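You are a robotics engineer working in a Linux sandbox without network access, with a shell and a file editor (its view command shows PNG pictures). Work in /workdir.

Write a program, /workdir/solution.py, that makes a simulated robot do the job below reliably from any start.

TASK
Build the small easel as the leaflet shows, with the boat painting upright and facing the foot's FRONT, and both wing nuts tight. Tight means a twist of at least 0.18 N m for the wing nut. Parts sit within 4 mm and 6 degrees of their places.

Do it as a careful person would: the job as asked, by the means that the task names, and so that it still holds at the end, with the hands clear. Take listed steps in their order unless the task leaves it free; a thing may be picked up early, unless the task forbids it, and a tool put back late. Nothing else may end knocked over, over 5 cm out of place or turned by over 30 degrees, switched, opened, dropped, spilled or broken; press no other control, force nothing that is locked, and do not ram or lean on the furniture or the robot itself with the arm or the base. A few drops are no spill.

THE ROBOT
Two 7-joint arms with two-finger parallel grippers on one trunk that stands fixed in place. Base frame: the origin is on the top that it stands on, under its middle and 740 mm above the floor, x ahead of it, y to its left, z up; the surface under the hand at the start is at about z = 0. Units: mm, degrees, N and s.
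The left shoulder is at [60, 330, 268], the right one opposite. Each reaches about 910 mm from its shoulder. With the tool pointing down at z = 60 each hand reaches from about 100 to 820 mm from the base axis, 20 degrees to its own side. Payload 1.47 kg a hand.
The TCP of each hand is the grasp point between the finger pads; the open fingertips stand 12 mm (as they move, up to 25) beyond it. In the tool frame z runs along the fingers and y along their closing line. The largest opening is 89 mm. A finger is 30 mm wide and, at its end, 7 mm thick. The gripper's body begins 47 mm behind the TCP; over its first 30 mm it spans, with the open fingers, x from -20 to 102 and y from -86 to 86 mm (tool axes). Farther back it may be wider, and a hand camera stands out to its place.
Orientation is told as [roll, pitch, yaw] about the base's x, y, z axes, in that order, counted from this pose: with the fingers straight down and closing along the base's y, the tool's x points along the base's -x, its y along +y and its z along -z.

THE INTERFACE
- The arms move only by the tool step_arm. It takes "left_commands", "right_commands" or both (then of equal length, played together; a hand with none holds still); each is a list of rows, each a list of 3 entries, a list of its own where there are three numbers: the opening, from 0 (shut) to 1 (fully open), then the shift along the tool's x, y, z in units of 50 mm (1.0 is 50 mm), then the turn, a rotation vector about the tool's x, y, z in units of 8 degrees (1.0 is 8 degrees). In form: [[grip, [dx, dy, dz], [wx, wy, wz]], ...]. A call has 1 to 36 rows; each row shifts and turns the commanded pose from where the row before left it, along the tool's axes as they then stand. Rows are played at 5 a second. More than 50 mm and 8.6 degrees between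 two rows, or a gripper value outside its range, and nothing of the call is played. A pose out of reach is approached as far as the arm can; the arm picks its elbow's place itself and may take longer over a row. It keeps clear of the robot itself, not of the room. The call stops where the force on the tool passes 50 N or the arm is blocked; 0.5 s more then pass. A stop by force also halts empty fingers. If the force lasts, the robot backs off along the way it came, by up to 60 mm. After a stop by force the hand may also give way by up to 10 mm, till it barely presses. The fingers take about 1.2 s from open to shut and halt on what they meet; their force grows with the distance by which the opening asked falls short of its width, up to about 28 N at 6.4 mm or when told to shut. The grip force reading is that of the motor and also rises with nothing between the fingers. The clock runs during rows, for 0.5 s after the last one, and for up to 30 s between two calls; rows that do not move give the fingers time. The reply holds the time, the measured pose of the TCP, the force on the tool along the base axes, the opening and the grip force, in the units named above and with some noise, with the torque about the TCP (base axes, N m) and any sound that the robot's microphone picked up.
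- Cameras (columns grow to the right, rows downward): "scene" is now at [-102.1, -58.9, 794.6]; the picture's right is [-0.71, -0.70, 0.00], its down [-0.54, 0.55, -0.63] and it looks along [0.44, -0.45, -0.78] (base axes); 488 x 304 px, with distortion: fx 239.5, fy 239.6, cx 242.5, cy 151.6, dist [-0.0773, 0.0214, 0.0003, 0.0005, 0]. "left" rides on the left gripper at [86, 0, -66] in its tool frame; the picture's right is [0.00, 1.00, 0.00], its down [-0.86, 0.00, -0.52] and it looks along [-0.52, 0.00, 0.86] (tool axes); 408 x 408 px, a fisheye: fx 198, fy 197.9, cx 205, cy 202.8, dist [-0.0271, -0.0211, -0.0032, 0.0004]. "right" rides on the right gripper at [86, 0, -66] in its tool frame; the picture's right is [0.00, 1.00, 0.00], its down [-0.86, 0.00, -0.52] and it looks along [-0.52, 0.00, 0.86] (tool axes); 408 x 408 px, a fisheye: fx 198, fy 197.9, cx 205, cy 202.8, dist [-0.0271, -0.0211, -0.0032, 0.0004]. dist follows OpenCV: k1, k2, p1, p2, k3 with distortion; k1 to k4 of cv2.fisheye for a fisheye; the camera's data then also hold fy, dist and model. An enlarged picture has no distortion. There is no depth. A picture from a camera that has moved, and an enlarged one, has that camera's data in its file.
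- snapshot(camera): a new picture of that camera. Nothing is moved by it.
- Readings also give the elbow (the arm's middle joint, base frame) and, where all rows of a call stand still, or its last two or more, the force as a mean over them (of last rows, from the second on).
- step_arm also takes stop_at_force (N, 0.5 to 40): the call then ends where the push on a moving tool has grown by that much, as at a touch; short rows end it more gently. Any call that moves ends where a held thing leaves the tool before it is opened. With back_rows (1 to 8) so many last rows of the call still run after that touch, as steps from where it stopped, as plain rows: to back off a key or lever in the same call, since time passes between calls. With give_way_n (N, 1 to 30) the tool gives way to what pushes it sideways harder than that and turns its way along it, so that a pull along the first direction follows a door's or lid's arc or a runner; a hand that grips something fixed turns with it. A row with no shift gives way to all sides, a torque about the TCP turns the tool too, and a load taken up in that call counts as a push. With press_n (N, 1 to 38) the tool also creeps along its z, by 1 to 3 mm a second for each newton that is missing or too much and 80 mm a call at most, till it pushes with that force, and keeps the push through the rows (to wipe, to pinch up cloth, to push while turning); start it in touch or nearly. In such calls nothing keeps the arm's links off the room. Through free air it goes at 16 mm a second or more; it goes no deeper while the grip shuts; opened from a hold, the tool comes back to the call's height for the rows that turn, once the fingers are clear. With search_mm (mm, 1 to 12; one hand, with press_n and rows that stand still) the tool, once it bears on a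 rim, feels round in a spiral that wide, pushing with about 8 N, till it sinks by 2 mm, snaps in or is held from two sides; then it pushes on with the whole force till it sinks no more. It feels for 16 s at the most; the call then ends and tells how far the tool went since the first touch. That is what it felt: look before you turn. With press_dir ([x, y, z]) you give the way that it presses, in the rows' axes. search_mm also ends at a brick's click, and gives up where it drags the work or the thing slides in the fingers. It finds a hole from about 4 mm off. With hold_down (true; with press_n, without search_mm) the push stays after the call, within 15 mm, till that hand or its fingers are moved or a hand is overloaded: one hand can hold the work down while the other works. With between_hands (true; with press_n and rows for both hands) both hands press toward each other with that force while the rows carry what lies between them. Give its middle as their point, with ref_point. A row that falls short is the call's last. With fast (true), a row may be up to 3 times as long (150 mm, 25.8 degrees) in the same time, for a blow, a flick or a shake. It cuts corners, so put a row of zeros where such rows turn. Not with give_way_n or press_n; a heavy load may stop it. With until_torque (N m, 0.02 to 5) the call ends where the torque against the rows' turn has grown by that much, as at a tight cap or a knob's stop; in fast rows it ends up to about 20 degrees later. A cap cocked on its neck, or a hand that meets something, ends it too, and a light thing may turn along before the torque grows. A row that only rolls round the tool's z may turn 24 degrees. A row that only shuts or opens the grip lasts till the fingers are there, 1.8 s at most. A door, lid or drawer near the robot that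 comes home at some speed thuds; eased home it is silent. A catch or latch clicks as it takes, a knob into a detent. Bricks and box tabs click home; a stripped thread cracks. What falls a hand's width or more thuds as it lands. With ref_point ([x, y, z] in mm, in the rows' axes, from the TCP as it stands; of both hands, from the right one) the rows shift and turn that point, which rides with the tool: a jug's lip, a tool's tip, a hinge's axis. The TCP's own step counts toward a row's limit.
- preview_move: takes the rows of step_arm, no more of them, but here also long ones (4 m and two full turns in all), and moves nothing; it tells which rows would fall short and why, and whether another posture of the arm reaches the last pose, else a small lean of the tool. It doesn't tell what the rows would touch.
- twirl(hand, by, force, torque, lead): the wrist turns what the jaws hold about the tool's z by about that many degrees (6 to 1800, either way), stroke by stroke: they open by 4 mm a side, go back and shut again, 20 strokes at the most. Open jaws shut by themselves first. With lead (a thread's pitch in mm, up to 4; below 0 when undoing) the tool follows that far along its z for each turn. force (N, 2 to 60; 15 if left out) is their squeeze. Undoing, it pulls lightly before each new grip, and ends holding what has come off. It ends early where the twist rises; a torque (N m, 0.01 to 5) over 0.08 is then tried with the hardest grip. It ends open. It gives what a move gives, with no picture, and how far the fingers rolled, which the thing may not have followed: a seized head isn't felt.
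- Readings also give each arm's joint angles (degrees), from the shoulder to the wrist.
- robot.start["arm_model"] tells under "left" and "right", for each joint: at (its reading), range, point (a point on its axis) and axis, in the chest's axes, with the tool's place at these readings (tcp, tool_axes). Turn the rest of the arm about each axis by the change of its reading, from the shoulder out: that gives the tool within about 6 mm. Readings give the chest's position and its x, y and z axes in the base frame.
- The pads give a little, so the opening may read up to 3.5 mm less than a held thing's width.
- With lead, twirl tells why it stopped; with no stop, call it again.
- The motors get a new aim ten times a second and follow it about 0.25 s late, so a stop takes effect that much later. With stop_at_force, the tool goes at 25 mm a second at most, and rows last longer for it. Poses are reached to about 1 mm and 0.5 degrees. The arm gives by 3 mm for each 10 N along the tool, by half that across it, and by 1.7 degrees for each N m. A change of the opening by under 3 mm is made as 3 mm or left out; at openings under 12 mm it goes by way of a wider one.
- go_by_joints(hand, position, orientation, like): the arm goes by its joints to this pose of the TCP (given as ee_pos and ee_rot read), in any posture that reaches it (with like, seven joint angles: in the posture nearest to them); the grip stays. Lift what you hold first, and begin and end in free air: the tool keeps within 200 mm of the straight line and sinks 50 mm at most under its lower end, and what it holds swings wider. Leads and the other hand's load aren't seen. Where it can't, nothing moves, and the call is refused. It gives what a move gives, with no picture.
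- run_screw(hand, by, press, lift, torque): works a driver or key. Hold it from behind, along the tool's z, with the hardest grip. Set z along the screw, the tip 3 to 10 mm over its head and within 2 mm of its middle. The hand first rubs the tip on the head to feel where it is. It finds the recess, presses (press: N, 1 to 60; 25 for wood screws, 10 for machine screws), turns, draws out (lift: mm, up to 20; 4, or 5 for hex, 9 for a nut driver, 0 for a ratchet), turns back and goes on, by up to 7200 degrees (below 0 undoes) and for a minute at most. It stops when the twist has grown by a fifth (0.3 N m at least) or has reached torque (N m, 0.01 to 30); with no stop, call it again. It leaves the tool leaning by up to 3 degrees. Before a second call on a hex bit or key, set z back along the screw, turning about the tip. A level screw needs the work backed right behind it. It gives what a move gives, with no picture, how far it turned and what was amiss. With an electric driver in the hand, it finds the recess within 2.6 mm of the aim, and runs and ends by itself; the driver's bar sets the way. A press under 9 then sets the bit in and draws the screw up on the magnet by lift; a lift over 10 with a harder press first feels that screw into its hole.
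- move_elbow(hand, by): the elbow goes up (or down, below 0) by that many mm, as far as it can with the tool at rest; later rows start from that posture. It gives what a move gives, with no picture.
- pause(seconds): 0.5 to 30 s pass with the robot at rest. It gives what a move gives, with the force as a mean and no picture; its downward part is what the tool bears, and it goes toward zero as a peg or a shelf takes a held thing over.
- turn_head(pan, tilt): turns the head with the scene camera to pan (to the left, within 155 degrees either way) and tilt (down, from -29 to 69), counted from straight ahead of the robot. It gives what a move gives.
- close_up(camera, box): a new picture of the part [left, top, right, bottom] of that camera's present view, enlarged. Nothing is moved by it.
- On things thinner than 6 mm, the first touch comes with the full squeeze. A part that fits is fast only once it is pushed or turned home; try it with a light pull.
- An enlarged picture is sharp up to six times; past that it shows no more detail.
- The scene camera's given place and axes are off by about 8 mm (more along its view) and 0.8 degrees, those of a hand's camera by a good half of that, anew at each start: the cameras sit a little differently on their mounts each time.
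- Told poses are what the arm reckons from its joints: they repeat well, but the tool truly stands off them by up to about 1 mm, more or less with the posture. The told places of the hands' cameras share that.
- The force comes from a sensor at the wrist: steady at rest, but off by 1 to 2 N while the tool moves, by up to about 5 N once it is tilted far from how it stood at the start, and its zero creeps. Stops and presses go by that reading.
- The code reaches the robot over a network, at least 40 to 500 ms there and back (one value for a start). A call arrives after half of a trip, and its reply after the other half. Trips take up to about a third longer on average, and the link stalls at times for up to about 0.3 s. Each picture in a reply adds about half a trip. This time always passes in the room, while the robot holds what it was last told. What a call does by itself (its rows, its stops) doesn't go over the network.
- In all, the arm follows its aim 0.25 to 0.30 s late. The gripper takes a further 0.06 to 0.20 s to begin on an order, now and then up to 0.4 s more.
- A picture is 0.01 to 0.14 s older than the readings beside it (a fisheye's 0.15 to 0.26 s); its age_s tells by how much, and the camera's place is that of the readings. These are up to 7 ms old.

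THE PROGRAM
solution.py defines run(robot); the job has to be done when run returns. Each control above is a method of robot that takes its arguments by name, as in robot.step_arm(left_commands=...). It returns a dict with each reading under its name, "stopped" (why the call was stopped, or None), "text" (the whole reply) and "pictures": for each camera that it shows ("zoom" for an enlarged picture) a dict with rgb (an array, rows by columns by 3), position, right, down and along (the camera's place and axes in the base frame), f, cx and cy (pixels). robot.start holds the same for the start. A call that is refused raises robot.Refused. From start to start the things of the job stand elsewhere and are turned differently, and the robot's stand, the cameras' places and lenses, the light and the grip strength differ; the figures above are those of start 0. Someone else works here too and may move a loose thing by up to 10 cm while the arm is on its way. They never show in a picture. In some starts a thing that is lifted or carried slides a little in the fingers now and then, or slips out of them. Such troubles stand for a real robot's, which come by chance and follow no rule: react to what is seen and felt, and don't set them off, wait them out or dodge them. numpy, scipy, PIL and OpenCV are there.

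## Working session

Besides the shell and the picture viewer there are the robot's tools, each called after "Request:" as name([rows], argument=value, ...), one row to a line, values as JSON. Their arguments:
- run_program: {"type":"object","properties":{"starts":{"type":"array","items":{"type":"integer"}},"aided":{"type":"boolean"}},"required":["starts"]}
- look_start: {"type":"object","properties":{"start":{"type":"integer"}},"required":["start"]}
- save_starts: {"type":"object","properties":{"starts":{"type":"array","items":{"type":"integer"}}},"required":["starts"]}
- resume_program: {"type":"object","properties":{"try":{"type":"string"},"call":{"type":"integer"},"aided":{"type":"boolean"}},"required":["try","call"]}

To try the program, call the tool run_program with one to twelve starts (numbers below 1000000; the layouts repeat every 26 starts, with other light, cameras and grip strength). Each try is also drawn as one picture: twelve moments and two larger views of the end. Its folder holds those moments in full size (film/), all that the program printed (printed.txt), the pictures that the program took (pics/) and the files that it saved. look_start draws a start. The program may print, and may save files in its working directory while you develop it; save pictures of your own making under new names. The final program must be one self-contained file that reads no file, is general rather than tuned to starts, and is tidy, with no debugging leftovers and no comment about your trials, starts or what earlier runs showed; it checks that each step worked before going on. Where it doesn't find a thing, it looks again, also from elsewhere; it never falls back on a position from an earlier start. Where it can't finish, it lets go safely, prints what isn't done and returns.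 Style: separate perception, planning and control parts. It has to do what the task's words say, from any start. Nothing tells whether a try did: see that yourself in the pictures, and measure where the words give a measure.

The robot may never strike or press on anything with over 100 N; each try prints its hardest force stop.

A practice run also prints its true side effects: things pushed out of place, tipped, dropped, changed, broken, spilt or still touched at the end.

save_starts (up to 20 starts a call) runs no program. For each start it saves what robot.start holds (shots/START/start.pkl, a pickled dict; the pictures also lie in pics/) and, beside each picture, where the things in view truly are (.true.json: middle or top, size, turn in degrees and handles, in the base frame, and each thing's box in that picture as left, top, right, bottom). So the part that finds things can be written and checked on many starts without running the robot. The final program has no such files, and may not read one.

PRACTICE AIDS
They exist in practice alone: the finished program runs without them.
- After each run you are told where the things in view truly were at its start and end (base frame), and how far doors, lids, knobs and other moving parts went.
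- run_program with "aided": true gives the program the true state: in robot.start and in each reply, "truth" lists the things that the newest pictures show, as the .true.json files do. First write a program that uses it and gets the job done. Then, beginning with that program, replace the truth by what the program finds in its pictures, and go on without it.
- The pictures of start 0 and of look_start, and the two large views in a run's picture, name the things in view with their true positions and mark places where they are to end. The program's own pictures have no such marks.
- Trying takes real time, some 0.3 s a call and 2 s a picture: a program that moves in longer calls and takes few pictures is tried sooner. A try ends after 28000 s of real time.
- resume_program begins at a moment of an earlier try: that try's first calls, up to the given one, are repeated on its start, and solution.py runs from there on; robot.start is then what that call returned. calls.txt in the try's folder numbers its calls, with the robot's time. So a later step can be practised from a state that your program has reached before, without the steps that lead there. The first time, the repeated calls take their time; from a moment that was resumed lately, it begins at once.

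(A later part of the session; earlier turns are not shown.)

```bash
cd /workdir/runs; grep -v "^    \[" 044_start40/log.txt | awk -F'[][]' '$2>=425 && $2<=640 || !/^\[/' | cut -c1-150 | grep -v "^Setback" | tail -75
```

```text
   recognise [('dipper cup', 0, 0.57)] -> none
calib 7 [-0.87 -2.09  0.73  0.28 -0.18  0.03  4.05 -2.31 -1.67  0.01  0.09 -0.04] [0.9 0.4 0.4 0.5 0.7 0.3 0.5] [np.float64(1.0), np.float64(0.95), np
[426] closed 4.0 [ 0.6  0.2 -0.8] [ 0.82 -0.7   0.39  0.01  0.21 -0.15]
[436] socket#51 upright sup 1.00 n 98 [ 0.28  0.09 -0.52 -0.08  0.04  0.24]
[438] hold#52 wing nut sup 0.94 n 62 [-0.05  0.69  0.03  0.02  0.1   0.09]
[442] down [ 0.31 -0.25  0.41  0.12 -0.1  -0.04] [ 0.4  0.4 -0.3] [-0.01  0.01  0.01] True
[443] hold#53 wing nut sup 0.97 n 79 [ 0.05 -0.58  0.17  0.02  0.06 -0.07]
[444] stroke -1.76 [ 0.3 -0.2  2.3] [-0.03  0.03  0.03] 80.1 None
[448] stroke -1.46 [ 0.8 -0.3  2.5] [-0.05  0.07  0.03] 80.1 None
[452] stroke -1.36 [0.5 0.1 3. ] [-0.04  0.05  0.03] 80.3 None
[456] stroke -2.36 [0.3 0.  2.5] [-0.07  0.02  0.04] 80.3 None
[460] stroke -3.16 [ 0.1 -0.2  2.9] [-0.07  0.02  0.04] 80.6 None
[464] stroke -3.06 [0.1 0.1 2.6] [-0.08  0.01  0.04] 80.3 None
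[468] stroke -4.26 [0.2 0.2 2.7] [-0.05  0.09  0.04] 80.3 None
[472] stroke -4.76 [ 0.5 -0.2  3. ] [-0.12  0.01  0.05] 80.6 None
[476] stroke -4.76 [ 0.  -0.4  2.9] [-0.08  0.09  0.04] 80.7 None
[480] stroke -5.26 [0.2 0.  3.1] [-0.01  0.1   0.03] 80.5 None
[484] stroke -6.36 [ 0.4 -0.2  3. ] [-0.01  0.02  0.03] 80.9 None
[488] stroke -5.66 [ 0.   0.2 -0.1] [-0.02  0.   -0.01] 78.3 stopped in row 23 (right hand): the torque grew by the amount asked; the commanded pose i
[491] tighten [-2.4  0.3  9.2] [0.01 0.09 0.09] 80.4 4.0
[493] tighten [-2.8 -0.5  9. ] [-0.11  0.05  0.1 ] 83.1 4.0
[495] tighten [-4.  -0.3  9.5] [0.   0.08 0.12] 85.4 4.0
[497] tighten [-4.  -0.2  9.1] [-0.04  0.09  0.12] 87.9 4.0
[499] tighten [-3.8 -0.3  9.3] [-0.02  0.12  0.13] 90.3 4.0
[501] tighten [-3.8 -0.2  9.1] [-0.04  0.1   0.14] 92.7 4.0
[503] tighten [-5.1 -0.6  9.7] [-0.16  0.    0.17] 95.4 4.0
[505] tighten [-4.4 -0.6  9.5] [0.01 0.07 0.19] 97.8 4.0
[507] tighten [-4.6 -0.2  9.7] [-0.04  0.09  0.21] 100.0 4.0
[509] tighten [-5.1 -0.7  9.9] [-0.08  0.1   0.23] 102.7 4.0
[511] tighten [-4.3 -0.3  9.7] [-0.04  0.1   0.25] 105.1 4.4
[513] tighten [-4.8 -0.3  9.6] [-0.01  0.08  0.28] 107.5 4.4
[515] tighten [-4.9  0.2  9.8] [-0.04  0.07  0.31] 110.0 4.4
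[517] tighten [-4.2 -0.3  9.6] [0.03 0.11 0.35] 112.3 4.4
[523] sight#54 wing nut sup 0.98 n 292 [ 0.12  0.11 -0.09 -0.    0.01  1.34]
[523] confirm True 0.18 1.34
[523] plan wing nut 0.0 1.1 26 [ 52.  28.   0. 103.   0.  49.  41.] [  9.  22.   0.  76.  -0.  82. -99.]
[530] sight#55 wing nut sup 0.95 n 293 [ 0.5   0.54 -0.06 -0.    0.    0.17]
[536] sight#56 wing nut sup 1.00 n 153 [-0.   -0.56 -0.08  0.    0.01 -0.14]
[538] closed 4.0 [-0.3  0.5 -0.6] [ 0.29 -1.05  0.13 -0.1   0.01 -0.09]
[548] socket#57 upright sup 1.00 n 98 [ 0.99 -1.68 -0.34  0.04  0.03  0.01]
[550] SLID#58 wing nut sup 0.98 n 67 [-0.02  0.41  1.    0.01 -0.36 -0.01]
[555] down [ 0.05  0.6  -0.58  0.29 -0.16  0.05] [-0.2  0.6  3.7] [0.02 0.05 0.01] False
[556] hold#59 wing nut sup 0.98 n 64 [ 0.02 -0.1  -0.09  0.03  0.06 -0.23]
[557] stroke 2.8 [-0.7  0.5  3.1] [-0.04  0.01  0.03] 75.8 None
[561] stroke 0.6 [-0.6  0.5  4.2] [0.09 0.07 0.04] 76.4 None
[564] SETBACK the wing nut is not between the fingers None [ 638.6 -241.1  267.8] 16.8
[567] SETBACK the hand was stopped: stopped in row 1 (right hand): the force on the tool changed by as much as was asked; the commanded pose now lies 
doubtful foot 0.91
[587] plan dipper cup 1.0 1.53 59 [ 13.  -4.   0. 147. -43.  47. -55.] [ 19. -10.   0. 152. -54.  30. -82.]
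[594] sight#60 dipper cup sup 0.84 n 270 [ 0.86  0.51 -0.15 -0.01 -0.    0.2 ]
[600] sight#61 dipper cup sup 0.96 n 147 [-0.03 -0.51  0.02 -0.    0.02  0.24]
[602] closed 36.4 [ 0.   0.3 -0.3] [ 0.35  0.16 -0.39  0.4   0.11  0.39]
[611] socket#62 ledge sup 0.98 n 242 [-0.91 -0.77 -0.12  0.01  0.02  0.2 ]
[613] hold#63 dipper cup sup 0.73 n 118 [-0.11  0.52  0.22  0.02  0.07 -0.01]
[618] down [ 0.07 -0.05 -0.24 -0.1  -0.17 -0.01] [-0.5  0.3 -0.4] [-0.06 -0.13 -0.02] True
[619] hold#64 dipper cup sup 0.71 n 114 [-0.18  0.11 -0.66  0.11  0.27 -0.  ]
[624] sight#65 dipper cup sup 0.79 n 212 [ 0.52 -0.32 -0.    0.01  0.01 -0.14]
[624] confirm True 0.6 0.14
[624] move foot True 2.37 [ 22.  38.   0.  88. -22.  61. -63.]
[632] sight#66 foot sup 0.92 n 652 [-0.39 -0.23  0.26  0.04 -0.01 -0.24]
[636] touch 17.58 [-1.   0.8 -0.2]
[636] SETBACK the fingers met something over the foot stopped in row 2 (right hand): the force on the tool changed by as much as was asked; the comman
resync 1.04 0.11
Not done: the dipper cup is not fitted; a wing nut is not tight
```

```bash
cd /workdir/runs; grep -v "^    \[" 044_start41/log.txt | awk -F'[][]' '$2>=535 || !/^\[/' | cut -c1-150 | grep -v "^Setback" | grep -vE "stroke|tighten" | tail -75; grep stroke 044_start41/log.txt | tail -3 | cut -c1-200
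```

```text
calib 7 [ 0.12 -0.02 -0.89 -0.5   0.39  0.01 -5.14  1.45  1.04  0.04 -0.06  0.  ] [0.6 0.2 0.4 0.4 0.3 0.1 0.2] [np.float64(0.98), np.float64(0.94), n
resync 1.59 0.08
[539] sight#57 wing nut sup 0.87 n 243 [-0.76  0.7  -0.   -0.    0.    1.51]
[539] confirm True 1.04 1.51
[539] move wing nut False 3.16 [ 46.  23.   0. 110.  11.  63.  26.]
[546] sight#58 wing nut sup 0.89 n 334 [-0.7  -0.21 -0.09  0.   -0.01 -0.85]
[552] sight#59 wing nut sup 0.99 n 190 [-0.52 -0.11 -0.28 -0.   -0.01 -0.03]
[554] closed 38.1 [-1.1  1.1  1.7] [ 0.34 -0.25 -0.45 -0.09 -0.01  0.01]
[556] SETBACK the arm was stopped on its way: stopped (right hand): the held thing left the tool; the commanded pose is now the measured one stopped (
doubtful wing nut 0.0
doubtful dipper cup 0.64
[587] move wing nut False 2.5 [ 14.   8.   0. 133.  -0.  38. -83.]
[594] sight#60 wing nut sup 0.73 n 267 [ 0.67 -0.05 -0.1  -0.01  0.   -4.37]
[600] sight#61 wing nut sup 0.63 n 125 [-0.03 -0.43 -0.09 -0.01 -0.   -0.17]
[602] closed 15.6 [-1.1  0.8  6.5] [ 0.85  1.7  -2.7  -0.1   0.21 -0.23]
[602] SETBACK the wing nut is not between the fingers None [ 491.4 -220.8   29.1] 15.6
doubtful wing nut 0.12
[628] plan wing nut 0.0 0.81 26 [ 18.   9.   0. 131.   0.  40. -49.] [   7.   18.    0.   82.    0.   80. -100.]
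[635] sight#62 wing nut sup 0.94 n 288 [-0.44  0.31 -0.06 -0.   -0.   -0.02]
[641] sight#63 wing nut sup 1.00 n 151 [-0.38 -0.39  0.01 -0.01  0.   -0.16]
[643] closed 4.0 [-0.9  0.3  0.8] [ 0.38  0.14  0.31 -0.1   0.01 -0.27]
[654] socket#64 upright sup 0.95 n 90 [ 1.04 -0.2  -0.72  0.04 -0.01 -0.02]
[656] SLID#65 wing nut sup 1.00 n 71 [-0.04  0.15  1.95  0.03 -0.45 -0.15]
[661] down [-0.43 -0.68 -0.11 -0.08  0.06  0.13] [-2.1 -0.6  6.5] [ 0.04 -0.12  0.01] False
[662] hold#66 wing nut sup 1.00 n 64 [-0.19  0.02 -0.16  0.02  0.03 -0.16]
[670] SETBACK the wing nut is not between the fingers None [ 623.6 -257.1  269.9] 16.7
[673] SETBACK the hand was stopped: stopped in row 1 (right hand): the force on the tool changed by as much as was asked; the commanded pose now lies 
doubtful foot 0.94
[695] plan dipper cup 1.0 1.27 59 [ 55.  18.   0. 115.  -3.  77.  -5.] [ 23.  42.   0.  76. -27.  78. -54.]
[701] sight#67 dipper cup sup 0.84 n 261 [-0.66 -0.23  0.11 -0.01 -0.    1.76]
[707] sight#68 dipper cup sup 0.96 n 149 [-0.08 -0.23 -0.01 -0.   -0.02  0.3 ]
[709] closed 34.1 [-1.6 -0.6  1.4] [ 0.29  0.4  -0.18  0.15  0.19  0.4 ]
[717] socket#69 ledge sup 1.00 n 210 [-0.37 -1.84 -0.1   0.06  0.01  0.22]
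[719] hold#70 dipper cup sup 0.78 n 115 [-0.08 -0.19 -0.22 -0.2  -0.11  0.01]
[724] down [0.02 0.51 0.42 0.02 0.22 0.12] [-2.  -0.8  0.8] [ 0.12 -0.23  0.14] True
[725] hold#71 dipper cup sup 0.72 n 109 [ 0.18  0.09  0.23 -0.1  -0.03 -0.  ]
[730] sight#72 dipper cup sup 0.82 n 209 [ 0.34 -0.06  0.14  0.01 -0.01 -0.99]
[730] confirm True 0.37 0.99
[730] plan dipper cup 1.0 1.38 59 [ 49.  -7.   0. 148.  24.  63.  30.] [-15.  -5.   0. 146.  51.  34.  76.]
[737] sight#73 dipper cup sup 0.77 n 259 [-0.49 -0.35 -0.17 -0.   -0.01  1.72]
[743] sight#74 dipper cup sup 0.82 n 133 [-1.05  0.09  0.15 -0.   -0.02 -2.6 ]
[745] closed 36.7 [-1.   1.4  2.2] [ 0.97 -0.2   0.03 -1.37 -0.22 -2.39]
[758] socket#75 ledge sup 0.98 n 382 [ 0.16  1.06  0.67  0.12 -0.01 -0.23]
[760] hold#76 dipper cup sup 0.86 n 139 [ 0.25  0.34 -0.14  0.03  0.04 -0.01]
[765] down [ 0.52 -0.71  0.2  -0.12 -0.16 -0.09] [-0.5  0.7  0.5] [-0.07 -0.07 -0.06] True
[766] hold#77 dipper cup sup 0.75 n 128 [ 0.41 -0.13  0.13 -0.01  0.03  0.  ]
[771] sight#78 dipper cup sup 0.91 n 229 [ 0.19 -1.01  0.04  0.01  0.    0.62]
[771] confirm True 1.03 0.62
final back rail 6 0.76 368 [ 0.7  0.9  0.4 -0.3 -0.2  0.1]
final canvas clamp 6 0.86 1150 [ 0.9  1.1 -0.  -0.1 -0.   0.7]
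final head rail 6 0.96 908 [   0.8    0.5   -0.1    0.     0.  -179.3]
final ledge 6 0.86 1516 [ 1.3  0.9  0.6 -0.4 -0.2  0.5]
final upright 6 0.86 451 [ 0.2  0.5  1.1 -0.2  0.  -0.1]
final foot 6 0.92 2229 0
final upright 6 0.78 434 [  -0.1   -0.5    0.4   -0.    -0.6 -179.4]
final painting 6 0.93 489 [ 1.2 -0.3  0.2 -0.2 -0.2 -0.1]
final wing nut 6 0.82 889 [  -0.3    1.1   -5.     0.1   -0.2 -172.8]
final dipper cup 6 0.85 511 [  0.8   1.2   0.4  -0.    0.5 179.9]
final dipper cup 6 0.79 454 [  1.3   0.3  -1.   -0.3  -0.3 -19.9]
final wing nut 6 0.81 887 [  -0.3    0.6   -0.5    0.6   -0.2 -120.1]
Not done: a wing nut is not tight
[504] stroke -5.58 [-0.8  0.5  1.1] [-0.07 -0.12 -0.03] 88.0 stopped in row 23 (right hand): the torque grew by the amount asked; the commanded pose is now the measured one
[663] stroke 4.27 [-1.2  0.7  3.2] [-0.03 -0.13  0.02] 76.8 None
[667] stroke 1.67 [-1.4  1.2  1.9] [ 0.06 -0.18  0.04] 77.3 None
```

```bash
cd /workdir/dev && wc -l src/* && cat src/j_job.py
```

```text
    92 src/a_geometry.py
   187 src/b_shapes.py
   281 src/c_catalogue.py
   239 src/d_vision.py
   198 src/e_search.py
   107 src/f_kinematics.py
   450 src/g_planning.py
   137 src/h_control.py
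   215 src/i_worker.py
   143 src/i_worker2.py
   227 src/j_job.py
  2276 total


# ======================================================================================
# The job: the leaflet's steps
# ======================================================================================

ATTEMPTS = 8
PITCH = 1.0
TIGHT = 0.3
ASIDE = {RAIL: (60, 40, 25), UPRIGHT: (40, 25), LEDGE: (85, 60, 40), PAINTING: (40, 25), CLAMP: (85, 60, 40),
         HEAD_RAIL: (75, 55, 35), NUT: (40, 25), CUP: (40, 25, 15)}
SOCKET_SHAPES = {UPRIGHT: make_upright().shape.drop_edges(lambda x, y, z: z < 160)}


class Builder(Scout):
    """Puts the easel together, part by part."""

    def __init__(self, robot):
        super().__init__(robot)
        self.tight = []

    def sockets(self, kind, place):
        """The built things that a part goes onto, each with the point of it that the part meets first."""
        if kind in (RAIL, UPRIGHT):
            points = along_x((-SPAN, SPAN), 55, 28) if kind is RAIL else [place[:3, 3] + 22 * Z]
            return [(self.scene.foot, np.array(points))]
        if kind in (PAINTING, CUP):
            ledge, = self.scene.built(LEDGE)
            points = along_x((-SPAN, SPAN), -3, 12) if kind is PAINTING else [(place[0, 3], -3, 12)]
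            return [(ledge, np.array(points))]
        return [(upright, np.array([(0, 0, 222)])) for upright in self.scene.built(UPRIGHT)
                if kind is not NUT or upright.place[0, 3] == place[0, 3]]

    def aim(self, place, target):
        """Look at the sockets from both sides, the part in hand, and tell the pose that the part is to take."""
        arm, kind = self.arm, self.held.kind
        sockets = self.sockets(kind, place)
        turned = pose(axes=(inverse(self.scene.foot.pose) @ target)[:3, :3])
        entry = kind.waiting(target) @ self.hold.tool
        obstacles = self.planner.obstacles([self.held])
        views = []
        for side in (1, -1):
            for offset in ASIDE[kind]:
                aside = raised(entry, 10) @ shift(y=side * offset)
                way = line(arm.tool, aside)
                if (self.planner.tool_room(way, self.bulk, obstacles).min() > 3
                        and self.planner.can_follow(way, arm.posture, obstacles) is not None):
                    self.glide(aside)
                    spots = [apply(host.pose, point) + box_corners(box(-20, 20, -20, 20, -20, 14))
                             for host, points in sockets for point in points]
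                    views += self.pictures(*spots, wide=False)
                    break
        self.glide(entry)
        for host, points in sockets:
            pivot = pose(apply(host.pose, points).mean(0))
            shape = SOCKET_SHAPES.get(host.kind, host.kind.shape)
            fit = fit_shape(shape, host.pose, views, [2.5, 2.5, 1, 0.3, 0.3, 0.8], pivot, self.scene.around(host, self.held))
            note('socket', host, fit, views, pivot, shape)  # DEV
            if fit.support < 0.4:
                raise Setback(f'the {host.kind.name} is not where it was')
            host.pose = fit.pose
        seen = np.vstack([apply(host.pose, points) for host, points in sockets])
        meant = np.vstack([apply(np.eye(4) if host.place is None else host.place, points) for host, points in sockets])
        if len(seen) == 2:
            yaw = bearing(seen[1] - seen[0]) - bearing(meant[1] - meant[0])
        else:
            yaw = bearing((sockets[0][0] if kind is not NUT else self.scene.foot).pose[:3, 0])
        frame = pose(seen.mean(0)) @ turn(Z, yaw) @ pose(-meant.mean(0))
        return frame @ place @ turned

    def prepare(self):
        """Move whatever lies awkwardly for the steps to come."""
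        for _ in range(8):
            transfer = self.planner.preparation()
            if transfer is None:
                break
            with self.wary_of(transfer):
                self.move(transfer)

    @contextlib.contextmanager
    def wary_of(self, transfer):
        """If the transfer fails, make the planner a little shy of its grasp."""
        ends = [T @ transfer.grasp.tool for T in (transfer.thing.pose, transfer.target)]
        try:
            yield
        except Setback:
            self.planner.shunned += [(tool, 0.45) for tool in ends]
            raise

    def build_in(self, kind):
        if not self.scene.loose(kind):
            raise Setback(f'no loose {kind.name} is in sight')
        transfer = self.planner.next_fitting(kind)
        if transfer is None or transfer.cost > Planner.AWKWARD:
            self.prepare()
            transfer = self.planner.next_fitting(kind)
        if transfer is None:
            raise Setback(f'the arm has no way to fit the {kind.name}')
        thing, place = transfer.thing, nearest_place(self.scene, kind, transfer.target)
        note('plan', kind.name, transfer.grasp.cost, transfer.cost, transfer.opening, transfer.hover.round(), transfer.entry.round())  # DEV
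        with self.wary_of(transfer):
            self.take(transfer)
            self.travel(transfer.entry)
            target = self.aim(place, transfer.target)
            self.measure_hold()
            idle_torque = self.arm.torque[2]
            self.lower(target)
        thing.pose, thing.place, thing.doubt = target, place, 0.5
        if kind is NUT:
            self.run_down(thing)
            self.tighten(thing, idle_torque)
        self.release(42 if kind is NUT else 8)
        self.confirm(thing)

    def lower(self, target):
        """Lower the held part onto its seat; where it lands on a rim instead, feel round in a spiral."""
        arm, kind = self.arm, self.held.kind
        across = unit(arm.tool[:3, 1] * [1, 1, 0])
        height = kind.travel + 4
        self.way_out = [raised(target, kind.travel + 22) @ self.hold.tool, kind.waiting(target) @ self.hold.tool]
        self.glide(self.way_out[0])
        for k in range(16):
            ahead, aside = np.sqrt(k) * np.array([np.cos(2.4 * k), np.sin(2.4 * k)]) * kind.play
            tried = pose(ahead * np.cross(across, Z) + aside * across) @ target @ turn(Z, 0.3 * ((k + 1) % 3 - 1))
            seat = tried @ self.hold.tool
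            arm.hold_at(raised(seat, height))
            stopped = arm.glide(raised(seat, -4), step=5, stop_at_force=6)
            arm.rest()
            self.check_hold()
            left = arm.tool[2, 3] - seat[2, 3]
            note('down', pose_twist(inverse(target) @ self.held.pose), arm.force, arm.torque, bool(stopped))  # DEV
            if left < min(4, kind.travel / 2):
                self.measure_hold()
                self.way_out = []
                return
            height = left + 4
            self.glide(raised(arm.aim, 4))
        raise Setback(f'the {kind.name} does not go down into its place')

    def run_down(self, nut):
        """Turn the held nut down its stud, half a turn at a time, until it bears on the head rail."""
        arm = self.arm
        axis = pose(apply(arm.aim, inverse(self.hold.tool)[:3, 3] * [1, 0, 1]))
        start = pose(axis[:3, 3], TOOL_DOWN) @ turn(Z, bearing(-X) - bearing(arm.aim[:3, 0])) @ shift(z=-NUT.grasps[0].tool[2, 3] - 0.8)
        for stroke in range(1, 21):
            way = [axis @ turn(Z, -angle) @ inverse(axis) @ arm.aim for angle in np.linspace(0, 180, 24)[1:]]
            stopped = arm.follow(way, press_n=3, until_torque=0.07)
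            note('stroke', arm.tool[2, 3] - start[2, 3], arm.force, arm.torque, arm.posture[6], stopped)  # DEV
            if stopped:
                return
            arm.jaws(46)
            arm.aim = raised(arm.aim, arm.tool[2, 3] - arm.aim[2, 3])
            arm.follow([raised(start, -min(PITCH / 2 * stroke, 5)) @ turn(Z, angle) for angle in range(180, -1, -20)])
            arm.jaws(0)
            self.check_hold()
        raise Setback('the wing nut does not run down its stud')

    def tighten(self, nut, idle_torque):
        """Turn the held nut on in small steps, pressing down so that the easel stays put, until the twist is enough."""
        arm = self.arm
        arm.aim = arm.tool
        arm.play([arm.row()] * 6, press_n=10)
        for _ in range(24):
            arm.follow([arm.aim @ turn(Z, 2.5)])
            arm.rest()
            note('tighten', arm.force, arm.torque, arm.posture[6], arm.opening)  # DEV
            if arm.torque[2] - idle_torque > TIGHT:
                self.tight.append(nut)
                break
        arm.aim = raised(arm.aim, arm.tool[2, 3] - arm.aim[2, 3] - 0.3 * arm.force[2])
        self.glide(raised(arm.aim, 3))
        nut.pose = arm.tool @ inverse(NUT.grasps[0].tool)

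    def confirm(self, thing):
        """See that a part which was just let go has stayed in its place."""
        before = thing.pose
        seen = self.sight(thing, self.arm.tool[:3, 3])
        note('confirm', seen, *apart(before, thing.pose))  # DEV
        thing.pose = before

    def inspect_easel(self):
        """Measure all built parts from several sides; returns those that are not in their places."""
        foot = self.scene.foot
        parts = self.scene.with_riders(foot)
        corners = np.vstack([apply(part.pose, part.kind.shape.corners) for part in parts])
        views = []
        self.arm.jaws(WIDEST)
        for way in bearing(foot.pose[:3, 1]) + np.array([45, 135, 225, 315]):
            if self.visit((corners.min(0) + corners.max(0)) / 2, 380, (50, 35), bearings=way + np.array([0, -20, 20])):
                views += self.pictures(corners)
        for part in parts:
            fit = fit_shape(part.kind.shape, part.pose, views, [2, 2, 2, 1, 1, 2], others=self.scene.around(part))
            off = pose_twist(inverse(foot.pose @ part.place) @ fit.pose) if part.place is not None else 0
            print('final', part.kind.name, len(views), round(fit.support, 2), fit.points, np.round(off, 1))  # DEV
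            part.pose = fit.pose

    def work(self):
        """Do what is left of the job, from whatever state a setback has left."""
        self.free_hand()
        self.survey()
        if self.scene.steps_left():
            self.prepare()
        for kind in self.scene.steps_left():
            self.build_in(kind)
        self.inspect_easel()

    def undone(self):
        loose_nuts = [nut for nut in self.scene.built(NUT) if nut not in self.tight]
        return [f'the {kind.name} is not fitted' for kind in self.scene.steps_left()] + ['a wing nut is not tight' for _ in loose_nuts]


def run(robot):
    robot = Spy(robot)  # DEV
    builder = Builder(robot)
    _B[0] = builder  # DEV
    builder.make_room()
    for _ in range(ATTEMPTS):
        try:
            builder.work()
            break
        except (Setback, robot.Refused) as trouble:
            print(f'Setback: {trouble}.')
            note('SETBACK', trouble, builder.arm.readings['stopped'], builder.arm.tool[:3, 3], builder.arm.opening)  # DEV
    else:
        with contextlib.suppress(Setback, robot.Refused):
            builder.free_hand()
    print('Not done: ' + '; '.join(builder.undone()) if builder.undone() else 'The easel is built, and both wing nuts are tight.')
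```

```bash
cd /workdir/dev && cat src/i_worker.py
```

```text
# ======================================================================================
# Control, part 2: getting about, looking, taking and putting down
# ======================================================================================

class Worker:
    """The working arm, with what it knows of the things on the table."""

    def __init__(self, robot):
        self.arm, self.idle = Arm(robot, 'right'), Arm(robot, 'left')
        self.scene = Scene()
        self.planner = Planner(self.arm.chain, trunk_boxes(self.arm.chain, self.idle.chain), self.scene)
        self.held = self.hold = None
        self.way_out, self.way_back = [], None

    @property
    def bulk(self):
        hand = hand_boxes(round(self.arm.opening))
        return hand + self.held.kind.shape.boxes.at(inverse(self.hold.tool)) if self.held else hand

    # ---- getting about

    def travel(self, posture):
        arm = self.arm
        way = self.planner.way(arm.posture, posture, self.bulk, self.planner.obstacles([self.held]))
        if way is None:
            raise Setback('there is no free way for the arm')
        departure, postures, arrival = way
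        self.glide(departure)
        for posture in postures:
            arm.swing(posture)
            self.check_hold()
        self.glide(arrival)

    def glide(self, goal, **options):
        distance, angle = apart(self.arm.aim, goal)
        stopped = self.arm.glide(goal, **options) if distance > 1.5 or angle > 1 else None
        self.check_hold()
        if stopped:
            raise Setback(f'the hand was stopped: {stopped}')

    def visit(self, target, distance, slants, **choice):
        """Go where the camera sees the target; tells whether there is such a place."""
        postures = self.planner.stations(target, distance, slants, self.bulk, **choice)
        if not len(postures):
            return False
        effort = self.planner.strain(postures) + np.abs(postures - self.arm.posture).max(1) / 40
        self.travel(postures[effort.argmin()])
        return True

    # ---- looking

    def pictures(self, *spots, wide=True):
        """A wide picture, and a close-up of each set of points."""
        views = [self.arm.snapshot()] if wide else []
        views += [self.arm.close_up(points) for points in spots]
        for view in views if self.held else ():
            view.blockers.append((self.held.kind.shape, self.arm.tool @ inverse(self.hold.tool)))
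        return views

    def sight(self, thing, around, wide=True):
        """Measure a thing from where the hand is; tells whether it is about where it was thought to be."""
        points = apply(thing.pose, thing.kind.shape.edges[:, :3])
        away = np.linalg.norm(points - around, axis=1)
        views = self.pictures(points[away < max(100, away.min() + 40)], wide=wide)
        fit = measure(thing, views, self.scene, 2 + 1.5 * thing.doubt)
        note('sight', thing, fit, views)  # DEV
        if fit.support < 0.5:
            return False
        self.scene.move(thing, fit.pose)
        thing.doubt = min(thing.doubt, 1.0)
        return True

    def measure_hold(self):
        """Measure how the held thing sits between the fingers, and whether it has slid."""
        shape = self.held.kind.shape
        self.arm.rest()
        tool = self.arm.tool
        points = apply(inverse(self.hold.tool), shape.edges[:, :3])
        view = self.arm.close_up(apply(tool, points[points[:, 0] > min(10, points[:, 0].max() - 30)]), margin=20)
        guess, pivot = tool @ inverse(self.hold.tool), tool @ shift(z=fingertip_depth(self.hold.width) - 6)
        pivot = pivot @ turn(Y, np.degrees(np.arctan2(-tool[2, 0], -tool[2, 2])))
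        fits = [fit_shape(shape, guess, [view], spread, pivot) for spread in
                ([0.6, 0.5, 0.6, 0.3, 0.4, 0.3], [0.7, 0.6, 5, 0.4, 4, 0.3], [6, 0.7, 6, 0.5, 6, 0.5])]
        print('   ', [(round(float(f.support), 2), round(float(f.merit), 3), pose_twist(inverse(pivot) @ f.pose @ inverse(guess) @ pivot)[::2].round(1).tolist()) for f in fits])  # DEV
        fit = fits[np.argmax([fit.merit - margin for fit, margin in zip(fits, (0, 0.04, 0.1))])]
        self.held.pose = guess  # DEV
        note('hold' if fit is fits[0] else 'SLID', self.held, fit, [view], pivot)  # DEV
        if fit.support < 0.45:
            raise Setback(f'the {self.held.kind.name} does not sit in the fingers as it should')
        self.held.pose, self.hold = fit.pose, replace(self.hold, tool=inverse(fit.pose) @ tool)

    # ---- taking and putting down

    @property
    def holding(self):
        return self.held is not None and -4 < self.arm.opening - self.hold.width < 2.5

    def check_hold(self):
        if self.held:
            self.held.pose = self.arm.tool @ inverse(self.hold.tool)
            if not self.holding:
                raise Setback(f'the {self.held.kind.name} is not between the fingers')

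    def reach_round(self, transfer):
        """Take a last look at the thing, and lower the open fingers round it."""
        arm, thing, grasp = self.arm, transfer.thing, transfer.grasp
        planned = thing.pose @ grasp.tool
        self.travel(transfer.hover)
        arm.jaws(transfer.opening + 10)
        if not self.sight(thing, planned[:3, 3]):
            raise Setback(f'the {thing.kind.name} is not where it was')
        tool = level(thing.pose, thing.kind) @ grasp.tool
        if max(apart(tool, planned)) > 10:
            raise Setback(f'the {thing.kind.name} has moved')
        arm.jaws(transfer.opening)
        arm.hold_at(raised(tool, 30))
        if arm.glide(tool, stop_at_force=6):
            note('touch', arm.tool[2, 3] - tool[2, 3], arm.force)  # DEV
            if arm.tool[2, 3] > tool[2, 3] + 2.5:
                raise Setback(f'the fingers met something over the {thing.kind.name}')
        if not self.sight(thing, tool[:3, 3], wide=False):
            raise Setback(f'the {thing.kind.name} has gone from between the fingers')

    def close_on(self, thing, grasp):
        arm = self.arm
        arm.jaws(0)
        arm.rest()
        grip = inverse(thing.pose) @ arm.tool
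        centred = grip @ shift(y=(inverse(grip) @ grasp.tool)[1, 3])
        self.held, self.hold = thing, replace(grasp, tool=pose(centred[:3, 3], grasp.tool[:3, :3]))
        note('closed', arm.opening, arm.force, pose_twist(inverse(grasp.tool) @ grip))  # DEV
        self.check_hold()

    def take(self, transfer):
        self.reach_round(transfer)
        self.way_back = transfer.hover, transfer.thing.pose
        self.close_on(transfer.thing, transfer.grasp)
        self.glide(raised(self.arm.aim, 45), step=12)

    def withdraw(self):
        clear = self.planner.escape(self.arm.aim, self.bulk, self.planner.obstacles([self.held]), self.arm.posture)
        self.glide(self.arm.aim @ shift(z=-40) if clear is None else clear, stop_at_force=4)

    def release(self, spare=8):
        """Open the fingers and draw the hand back."""
        self.arm.jaws(self.hold.width + spare)
        self.held = self.hold = None
        self.withdraw()

    def put_down(self, target):
        arm, thing = self.arm, self.held
        tool = target @ self.hold.tool
        arm.hold_at(raised(tool, 30))
        arm.glide(raised(tool, -4), step=4, stop_at_force=4)
        arm.rest()
        self.check_hold()
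        note('put', pose_twist(inverse(target) @ thing.pose), arm.force)  # DEV
        if arm.tool[2, 3] > tool[2, 3] + 6:
            raise Setback(f'something lies where the {thing.kind.name} was to go')
        thing.pose, thing.doubt = target, 1.5
        self.release()

    def pull(self, transfer):
        arm, thing, grasp = self.arm, transfer.thing, transfer.grasp
        self.reach_round(transfer)
        if grasp.closes:
            arm.jaws(0)
        stopped = arm.glide(transfer.target @ grasp.tool, step=6, stop_at_force=20)
        arm.rest()
        note('pulled', stopped, arm.force, arm.opening)  # DEV
        slack = pose(unit(grasp.tool[:3, 2] * [1, 1, 0]) * (0 if grasp.closes else 5))
        self.scene.move(thing, level(arm.aim @ inverse(grasp.tool) @ slack, thing.kind))
        arm.jaws(transfer.opening)
        self.glide(raised(thing.pose @ slack @ inverse(thing.pose) @ arm.aim, HOVER))
        thing.doubt = 8.0
        if not self.sight(thing, arm.tool[:3, 3]):
            raise Setback(f'the {thing.kind.name} did not come along')

    def move(self, transfer):
        """Bring a thing to another place on the table."""
        note('move', transfer.thing.kind.name, transfer.entry is None, transfer.cost, transfer.hover.round())  # DEV
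        if transfer.entry is None:
            self.pull(transfer)
        else:
            self.take(transfer)
            self.travel(transfer.entry)
            self.measure_hold()
            self.put_down(transfer.target)

    def free_hand(self):
        """Lay back what the hand still holds, or else just open it and draw it back."""
        self.arm.rest()
        self.arm.aim = self.arm.tool
        way_out, self.way_out = self.way_out, []
        for tool in way_out if self.holding else ():
            self.glide(tool, stop_at_force=15)
        if self.holding and self.way_back:
            (hover, target), self.way_back = self.way_back, None
            self.travel(hover)
            self.put_down(target)
        elif self.holding:
            self.arm.glide(raised(self.arm.aim, -self.arm.aim[2, 3]), stop_at_force=4)
            self.release()
        elif self.held:
            self.release(0)


def level(T, kind):
    """The nearest pose in which a thing of this kind lies flat, with its middle kept."""
    rests = [rest @ twin for rest in kind.rests for twin in kind.twins]
    up = max((rest[2, :3] for rest in rests), key=lambda axis: axis @ T[2, :3])
    middle = pose(apply(T, kind.shape.middle))
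    return middle @ turn(np.degrees(np.cross(T[:3, :3] @ up, Z))) @ inverse(middle) @ T
```

```bash
cd /workdir/dev && cat src/i_worker2.py src/h_control.py
```

```text
# ======================================================================================
# Control, part 3: looking round for the things
# ======================================================================================

class Scout(Worker):
    """Finds out where everything is, at the start and again after a setback."""

    TALLEST = 275
    AREA = box(-30, 1050, -1150, 450, 0, 0)
    ROUNDS = [(450, 500, -12, (-30, 0, 35, 65)), (210, 480, 10, (80, 35, -10)), (620, 450, 0, (-42, -17, 8, 33, 58))]
    SEARCHES = [((LEAFLET,), 0.3), (WOODEN, 0.35), ((HOLDER,), 0.12), ((PAINTING,), 0), ((NUT,), 0.2), ((CUP,), 0.2)]

    def __init__(self, robot):
        super().__init__(robot)
        self.calibrated = False
        self.overviews = []
        self.portraits = {}
        self.columns = self.planner.trunk[:3]

    def make_room(self):
        """Lift both hands over all that may stand on the table, and park the left arm."""
        for arm, height in ((self.idle, 60), (self.arm, 40)):
            if arm.glide(raised(arm.tool, height), stop_at_force=15):
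                raise Setback('a hand met something on its way up')
            if arm is self.idle:
                arm.swing(PARKED)

    def survey(self):
        """Look over the table from above, round by round, till nothing is missing."""
        self.planner.expect_unknown(0 if self.calibrated else self.TALLEST)
        self.overviews = []
        self.arm.jaws(WIDEST)
        for number, (reach, distance, slant, bearings) in enumerate(self.ROUNDS):
            for way in bearings:
                target = (self.arm.chain.shoulder + apply(turn(Z, way), reach * X)) * [1, 1, 0]
                if self.visit(target, distance, [slant], bearings=way + np.array([180, 160, 200])):
                    self.overviews += self.pictures()
            if not number:
                self.forget_what_moved()
            for kinds, least in self.SEARCHES:
                self.search(kinds, least)
            if not self.scene.missing():
                break
        if {LEAFLET, FOOT, HOLDER} & set(self.scene.missing()):
            raise Setback('not in sight: ' + ', '.join(kind.name for kind in self.scene.missing()))
        self.planner.expect_unknown(0)
        if not self.calibrated:
            self.calibrate()
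        self.refine()

    def portray(self, things):
        """A wide and a close picture from high above the first of the things."""
        if not self.visit(things[0].middle * [1, 1, 0], 460, (-20, 0, 15, -35)):
            return []
        views = self.pictures(np.vstack([apply(thing.pose, thing.kind.shape.corners) for thing in things]))
        self.overviews.append(views[0])
        return views

    def forget_what_moved(self):
        for thing in [thing for thing in self.scene if thing.kind is not LEAFLET and thing.place is None]:
            fit = measure(thing, self.overviews, self.scene, 2.5)
            if fit.support < 0.7 or apart(fit.pose, thing.pose)[0] > 4:
                print('doubtful', thing.kind.name, round(fit.support, 2))  # DEV
                fit = measure(thing, self.portray([thing]), self.scene, 5)
                if fit.support > 0.7:
                    self.scene.move(thing, fit.pose)
                elif thing.kind is not FOOT or not any(other.place is not None for other in self.scene):
                    self.scene.remove(thing)

    def candidates(self, kinds, least):
        if kinds == [PAINTING]:
            return [Guess(PAINTING, 0, *holder.pose[:2, 3], bearing(holder.pose[:3, 0]), 1.0, 8.0) for holder in self.scene.of_kind(HOLDER)]
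        screens = [(thing.kind.shape, thing.pose) for thing in self.scene if thing.middle[2] > 40 or thing.kind is FOOT]
        table = TableMap(self.overviews, self.AREA, screens + [(Shape.of(self.columns), np.eye(4))])
        return sorted((guess for kind in kinds for guess in table.guesses(kind, least)), key=lambda guess: -guess.score)

    def search(self, kinds, least):
        """Look closely at the likeliest spots for those of the kinds that are missing."""
        kinds = [kind for kind in kinds if kind in self.scene.missing()]
        guesses = self.candidates(kinds, least) if kinds else []
        misses = 0
        while misses < 4:
            taken = self.columns.at(np.eye(4), 20) + self.planner.things(self.scene.of_kind(HOLDER) if kinds == [PAINTING] else ())[1:]
            first = next((guess for guess in guesses if guess.kind in self.scene.missing() and not guess.overlaps(taken)), None)
            if first is None:
                return
            near = [guess for guess in guesses if guess.kind in self.scene.missing() and guess.overlaps(first.boxes)
                    and not guess.overlaps(taken)]
            rivals = [guess for guess in near if guess.score > 0.6 * first.score][:10]
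            views = self.portray([guess.thing() for guess in rivals])
            thing = self.identify(rivals, views)
            if thing:
                self.scene.append(thing)
                self.portraits[thing] = views
            else:
                guesses = [guess for guess in guesses if guess not in near]
                misses += 1

    def identify(self, rivals, views):
        if rivals[0].kind is LEAFLET:
            found = leaflet_near(rivals[0].thing(), self.overviews)
            return None if found is None else Thing(LEAFLET, found, ROUGH)
        thing = recognise(rivals, views, self.scene)
        if thing and thing.kind is PAINTING:
            for side in (0, -1, 1):
                if side and self.visit(thing.middle, 430, (35, 25), bearings=bearing(side * thing.pose[:3, 1]) + np.array([0, -30, 30, -55, 55])):
                    self.overviews += self.pictures()
                in_front = picture_faces_front(thing.pose, self.overviews, self.scene)
                if in_front is not None:
                    return replace(thing, pose=thing.pose @ turn(Z, 0 if in_front else 180))
            return None
        return thing

    def calibrate(self):
        """Find how the camera sits on its mount, by looking at the foot from all round."""
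        foot = self.scene.foot
        groups = []
        for slant, distance, count in ((31, 230, 4), (0, 230, 1), (52, 260, 2)):
            for sector in np.arange(count) * 360 / count:
                if self.visit(foot.middle, distance, [slant], bearings=sector + np.linspace(0, 200 / count, 5)):
                    groups.append(self.pictures(apply(foot.pose, FOOT.shape.corners), wide=False))
        found = calibrate(FOOT.shape, foot.pose, groups)
        if found is None:
            raise Setback('the camera could not be checked against the foot')
        self.arm.mount, foot.pose = found
        foot.doubt = 0.5
        self.calibrated = True

    def refine(self):
        """Measure the newly found things again in their pictures, now with the camera's true place."""
        for view in self.overviews + sum(self.portraits.values(), []):
            view.mount = self.arm.mount
        for thing in [thing for thing in self.scene if thing.doubt >= ROUGH]:
            if thing.kind is LEAFLET:
                found = leaflet_near(thing, self.overviews)
                if found is not None:
                    thing.pose, thing.doubt = found, 5.0
            else:
                lowest = apply(thing.pose, thing.kind.shape.corners)[:, 2].min()
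                thing.pose, thing.doubt = raised(level(thing.pose, thing.kind), 8 * (thing.kind is PAINTING) - lowest), 1.5
                thing.pose = measure(thing, self.portraits[thing], self.scene, 7).pose


# ======================================================================================
# Control, part 1: one arm, its jaws and its camera
# ======================================================================================

class Setback(Exception):
    """A move or a step did not go as it should."""


class Arm:
    ROWS_A_CALL = 36

    def __init__(self, robot, hand):
        self.robot, self.hand = robot, hand
        self.readings = robot.start
        self.chain = Chain(robot.start, hand)
        self.lens = View(robot.start['pictures'][hand])
        self.mount = np.eye(4)
        self.grip = 1.0
        self.at_rest = True
        self.aim = self.tool

    def _read(self, name):
        return np.array(self.readings[f'{self.hand}_{name}'], float)

    @property
    def tool(self):
        return pose(self._read('ee_pos'), Rotation.from_euler('xyz', self._read('ee_rot'), degrees=True).as_matrix() @ TOOL_DOWN)

    @property
    def posture(self):
        return self._read('joint angles')

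    @property
    def opening(self):
        return float(self._read('gripper_width'))

    @property
    def force(self):
        return self._read('contact_force')

    @property
    def torque(self):
        return self._read('ft_torque')

    def _move(self, control, **arguments):
        """Returns why the move was stopped, or None."""
        self.readings = control(**arguments)
        self.at_rest = False
        return self.readings['stopped']

    def rest(self):
        if not self.at_rest:
            self.readings = self.robot.pause(seconds=0.5)
            self.at_rest = True

    def row(self, motion=np.eye(4)):
        return [self.grip, (motion[:3, 3] / 50).tolist(), (rotation_vector(motion) / 8).tolist()]

    def play(self, rows, **options):
        for first in range(0, len(rows), self.ROWS_A_CALL):
            stopped = self._move(self.robot.step_arm, **{f'{self.hand}_commands': rows[first:first + self.ROWS_A_CALL]}, **options)
            if stopped:
                return stopped
        return None

    def follow(self, poses, **options):
        """Lead the tool through the poses. The rows start from the pose last aimed at, which is finer than the arm's steps."""
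        poses = [self.aim] + list(poses)
        stopped = self.play([self.row(inverse(a) @ b) for a, b in zip(poses, poses[1:])], **options)
        self.aim = poses[-1]
        if stopped:
            way = np.vstack([line(a, b, 0.2) for a, b in zip(poses, poses[1:])])
            misses = np.linalg.norm((way - self.tool)[:, :3] * [30, 30, 30, 1], axis=(1, 2))
            self.aim = way[misses.argmin()] if misses.min() < 1.5 else self.tool
        return stopped

    def glide(self, goal, step=20.0, **options):
        """Move the tool in a straight line, `step` mm a row at most."""
        distance, angle = apart(self.aim, goal)
        count = int(max(distance / step, angle / 6)) + 1
        return self.follow([between(self.aim, goal, (k + 1) / count) for k in range(count)], **options)

    def hold_at(self, goal):
        """Bring the tool to rest at a nearby pose in free air, as closely as the arm can."""
        for _ in range(3):
            if self.glide(goal, step=10):
                raise Setback('the hand met something')
            self.rest()
            distance, angle = apart(self.tool, goal)
            if distance < 1.0 and angle < 0.6:
                return
            print('resync', round(distance, 2), round(angle, 2))  # DEV
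            self.aim = self.tool
        if distance > 2.5 or angle > 1.5:
            raise Setback('the arm falls short of its aim')

    def swing(self, posture):
        """Go by the joints, in pieces short enough for the way to be the planned one."""
        start = self.posture
        pieces = int(np.max(np.abs(posture - start) / [35, 30, 35, 35, 60, 50, 100])) + 1
        for first, last in itertools.pairwise(np.linspace(start, posture, pieces + 1)):
            tools = self.chain.forward(np.linspace(first, last, int(np.abs(last - first).max() / 2.5) + 2))[0]
            angles = Rotation.from_matrix(tools[-1, :3, :3] @ TOOL_DOWN).as_euler('xyz', degrees=True)
            before, self.aim = self.aim, tools[-1]
            try:
                stopped = self._move(self.robot.go_by_joints, hand=self.hand, position=tools[-1, :3, 3].tolist(),
                                     orientation=angles.tolist(), like=last.tolist())
            except self.robot.Refused:
                print('REFUSED', first.round(), last.round())  # DEV
                self.aim = before
                stopped = self.follow(tools[1:])
            if stopped:
                self.aim = self.tool
                raise Setback(f'the arm was stopped on its way: {stopped}')

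    def jaws(self, opening):
        self.grip = float(np.clip(opening / WIDEST, 0, 1))
        self.play([self.row()])

    def _view(self, picture):
        return View(picture, self.mount, [(hand_shape(round(self.opening)), self.tool)])

    def snapshot(self):
        self.rest()
        return self._view(self.robot.snapshot(camera=self.hand)['pictures'][self.hand])

    def close_up(self, points, margin=8):
        """An enlarged picture of the part of the view where the points lie."""
        self.rest()
        pixels = self.lens.pixels(apply(inverse(self.tool @ CAMERA @ self.mount), points))
        pixels = np.clip(pixels, 30, self.lens.size - 30)
        half = np.clip(np.ptp(pixels, axis=0).max() / 2 + margin, 30, 140)
        middle = np.clip((pixels.min(0) + pixels.max(0)) / 2, half + 8, self.lens.size - half - 8)
        frame = np.r_[middle - half, middle + half].round().astype(int).tolist()
        return self._view(self.robot.close_up(camera=self.hand, box=frame)['pictures']['zoom'])
```

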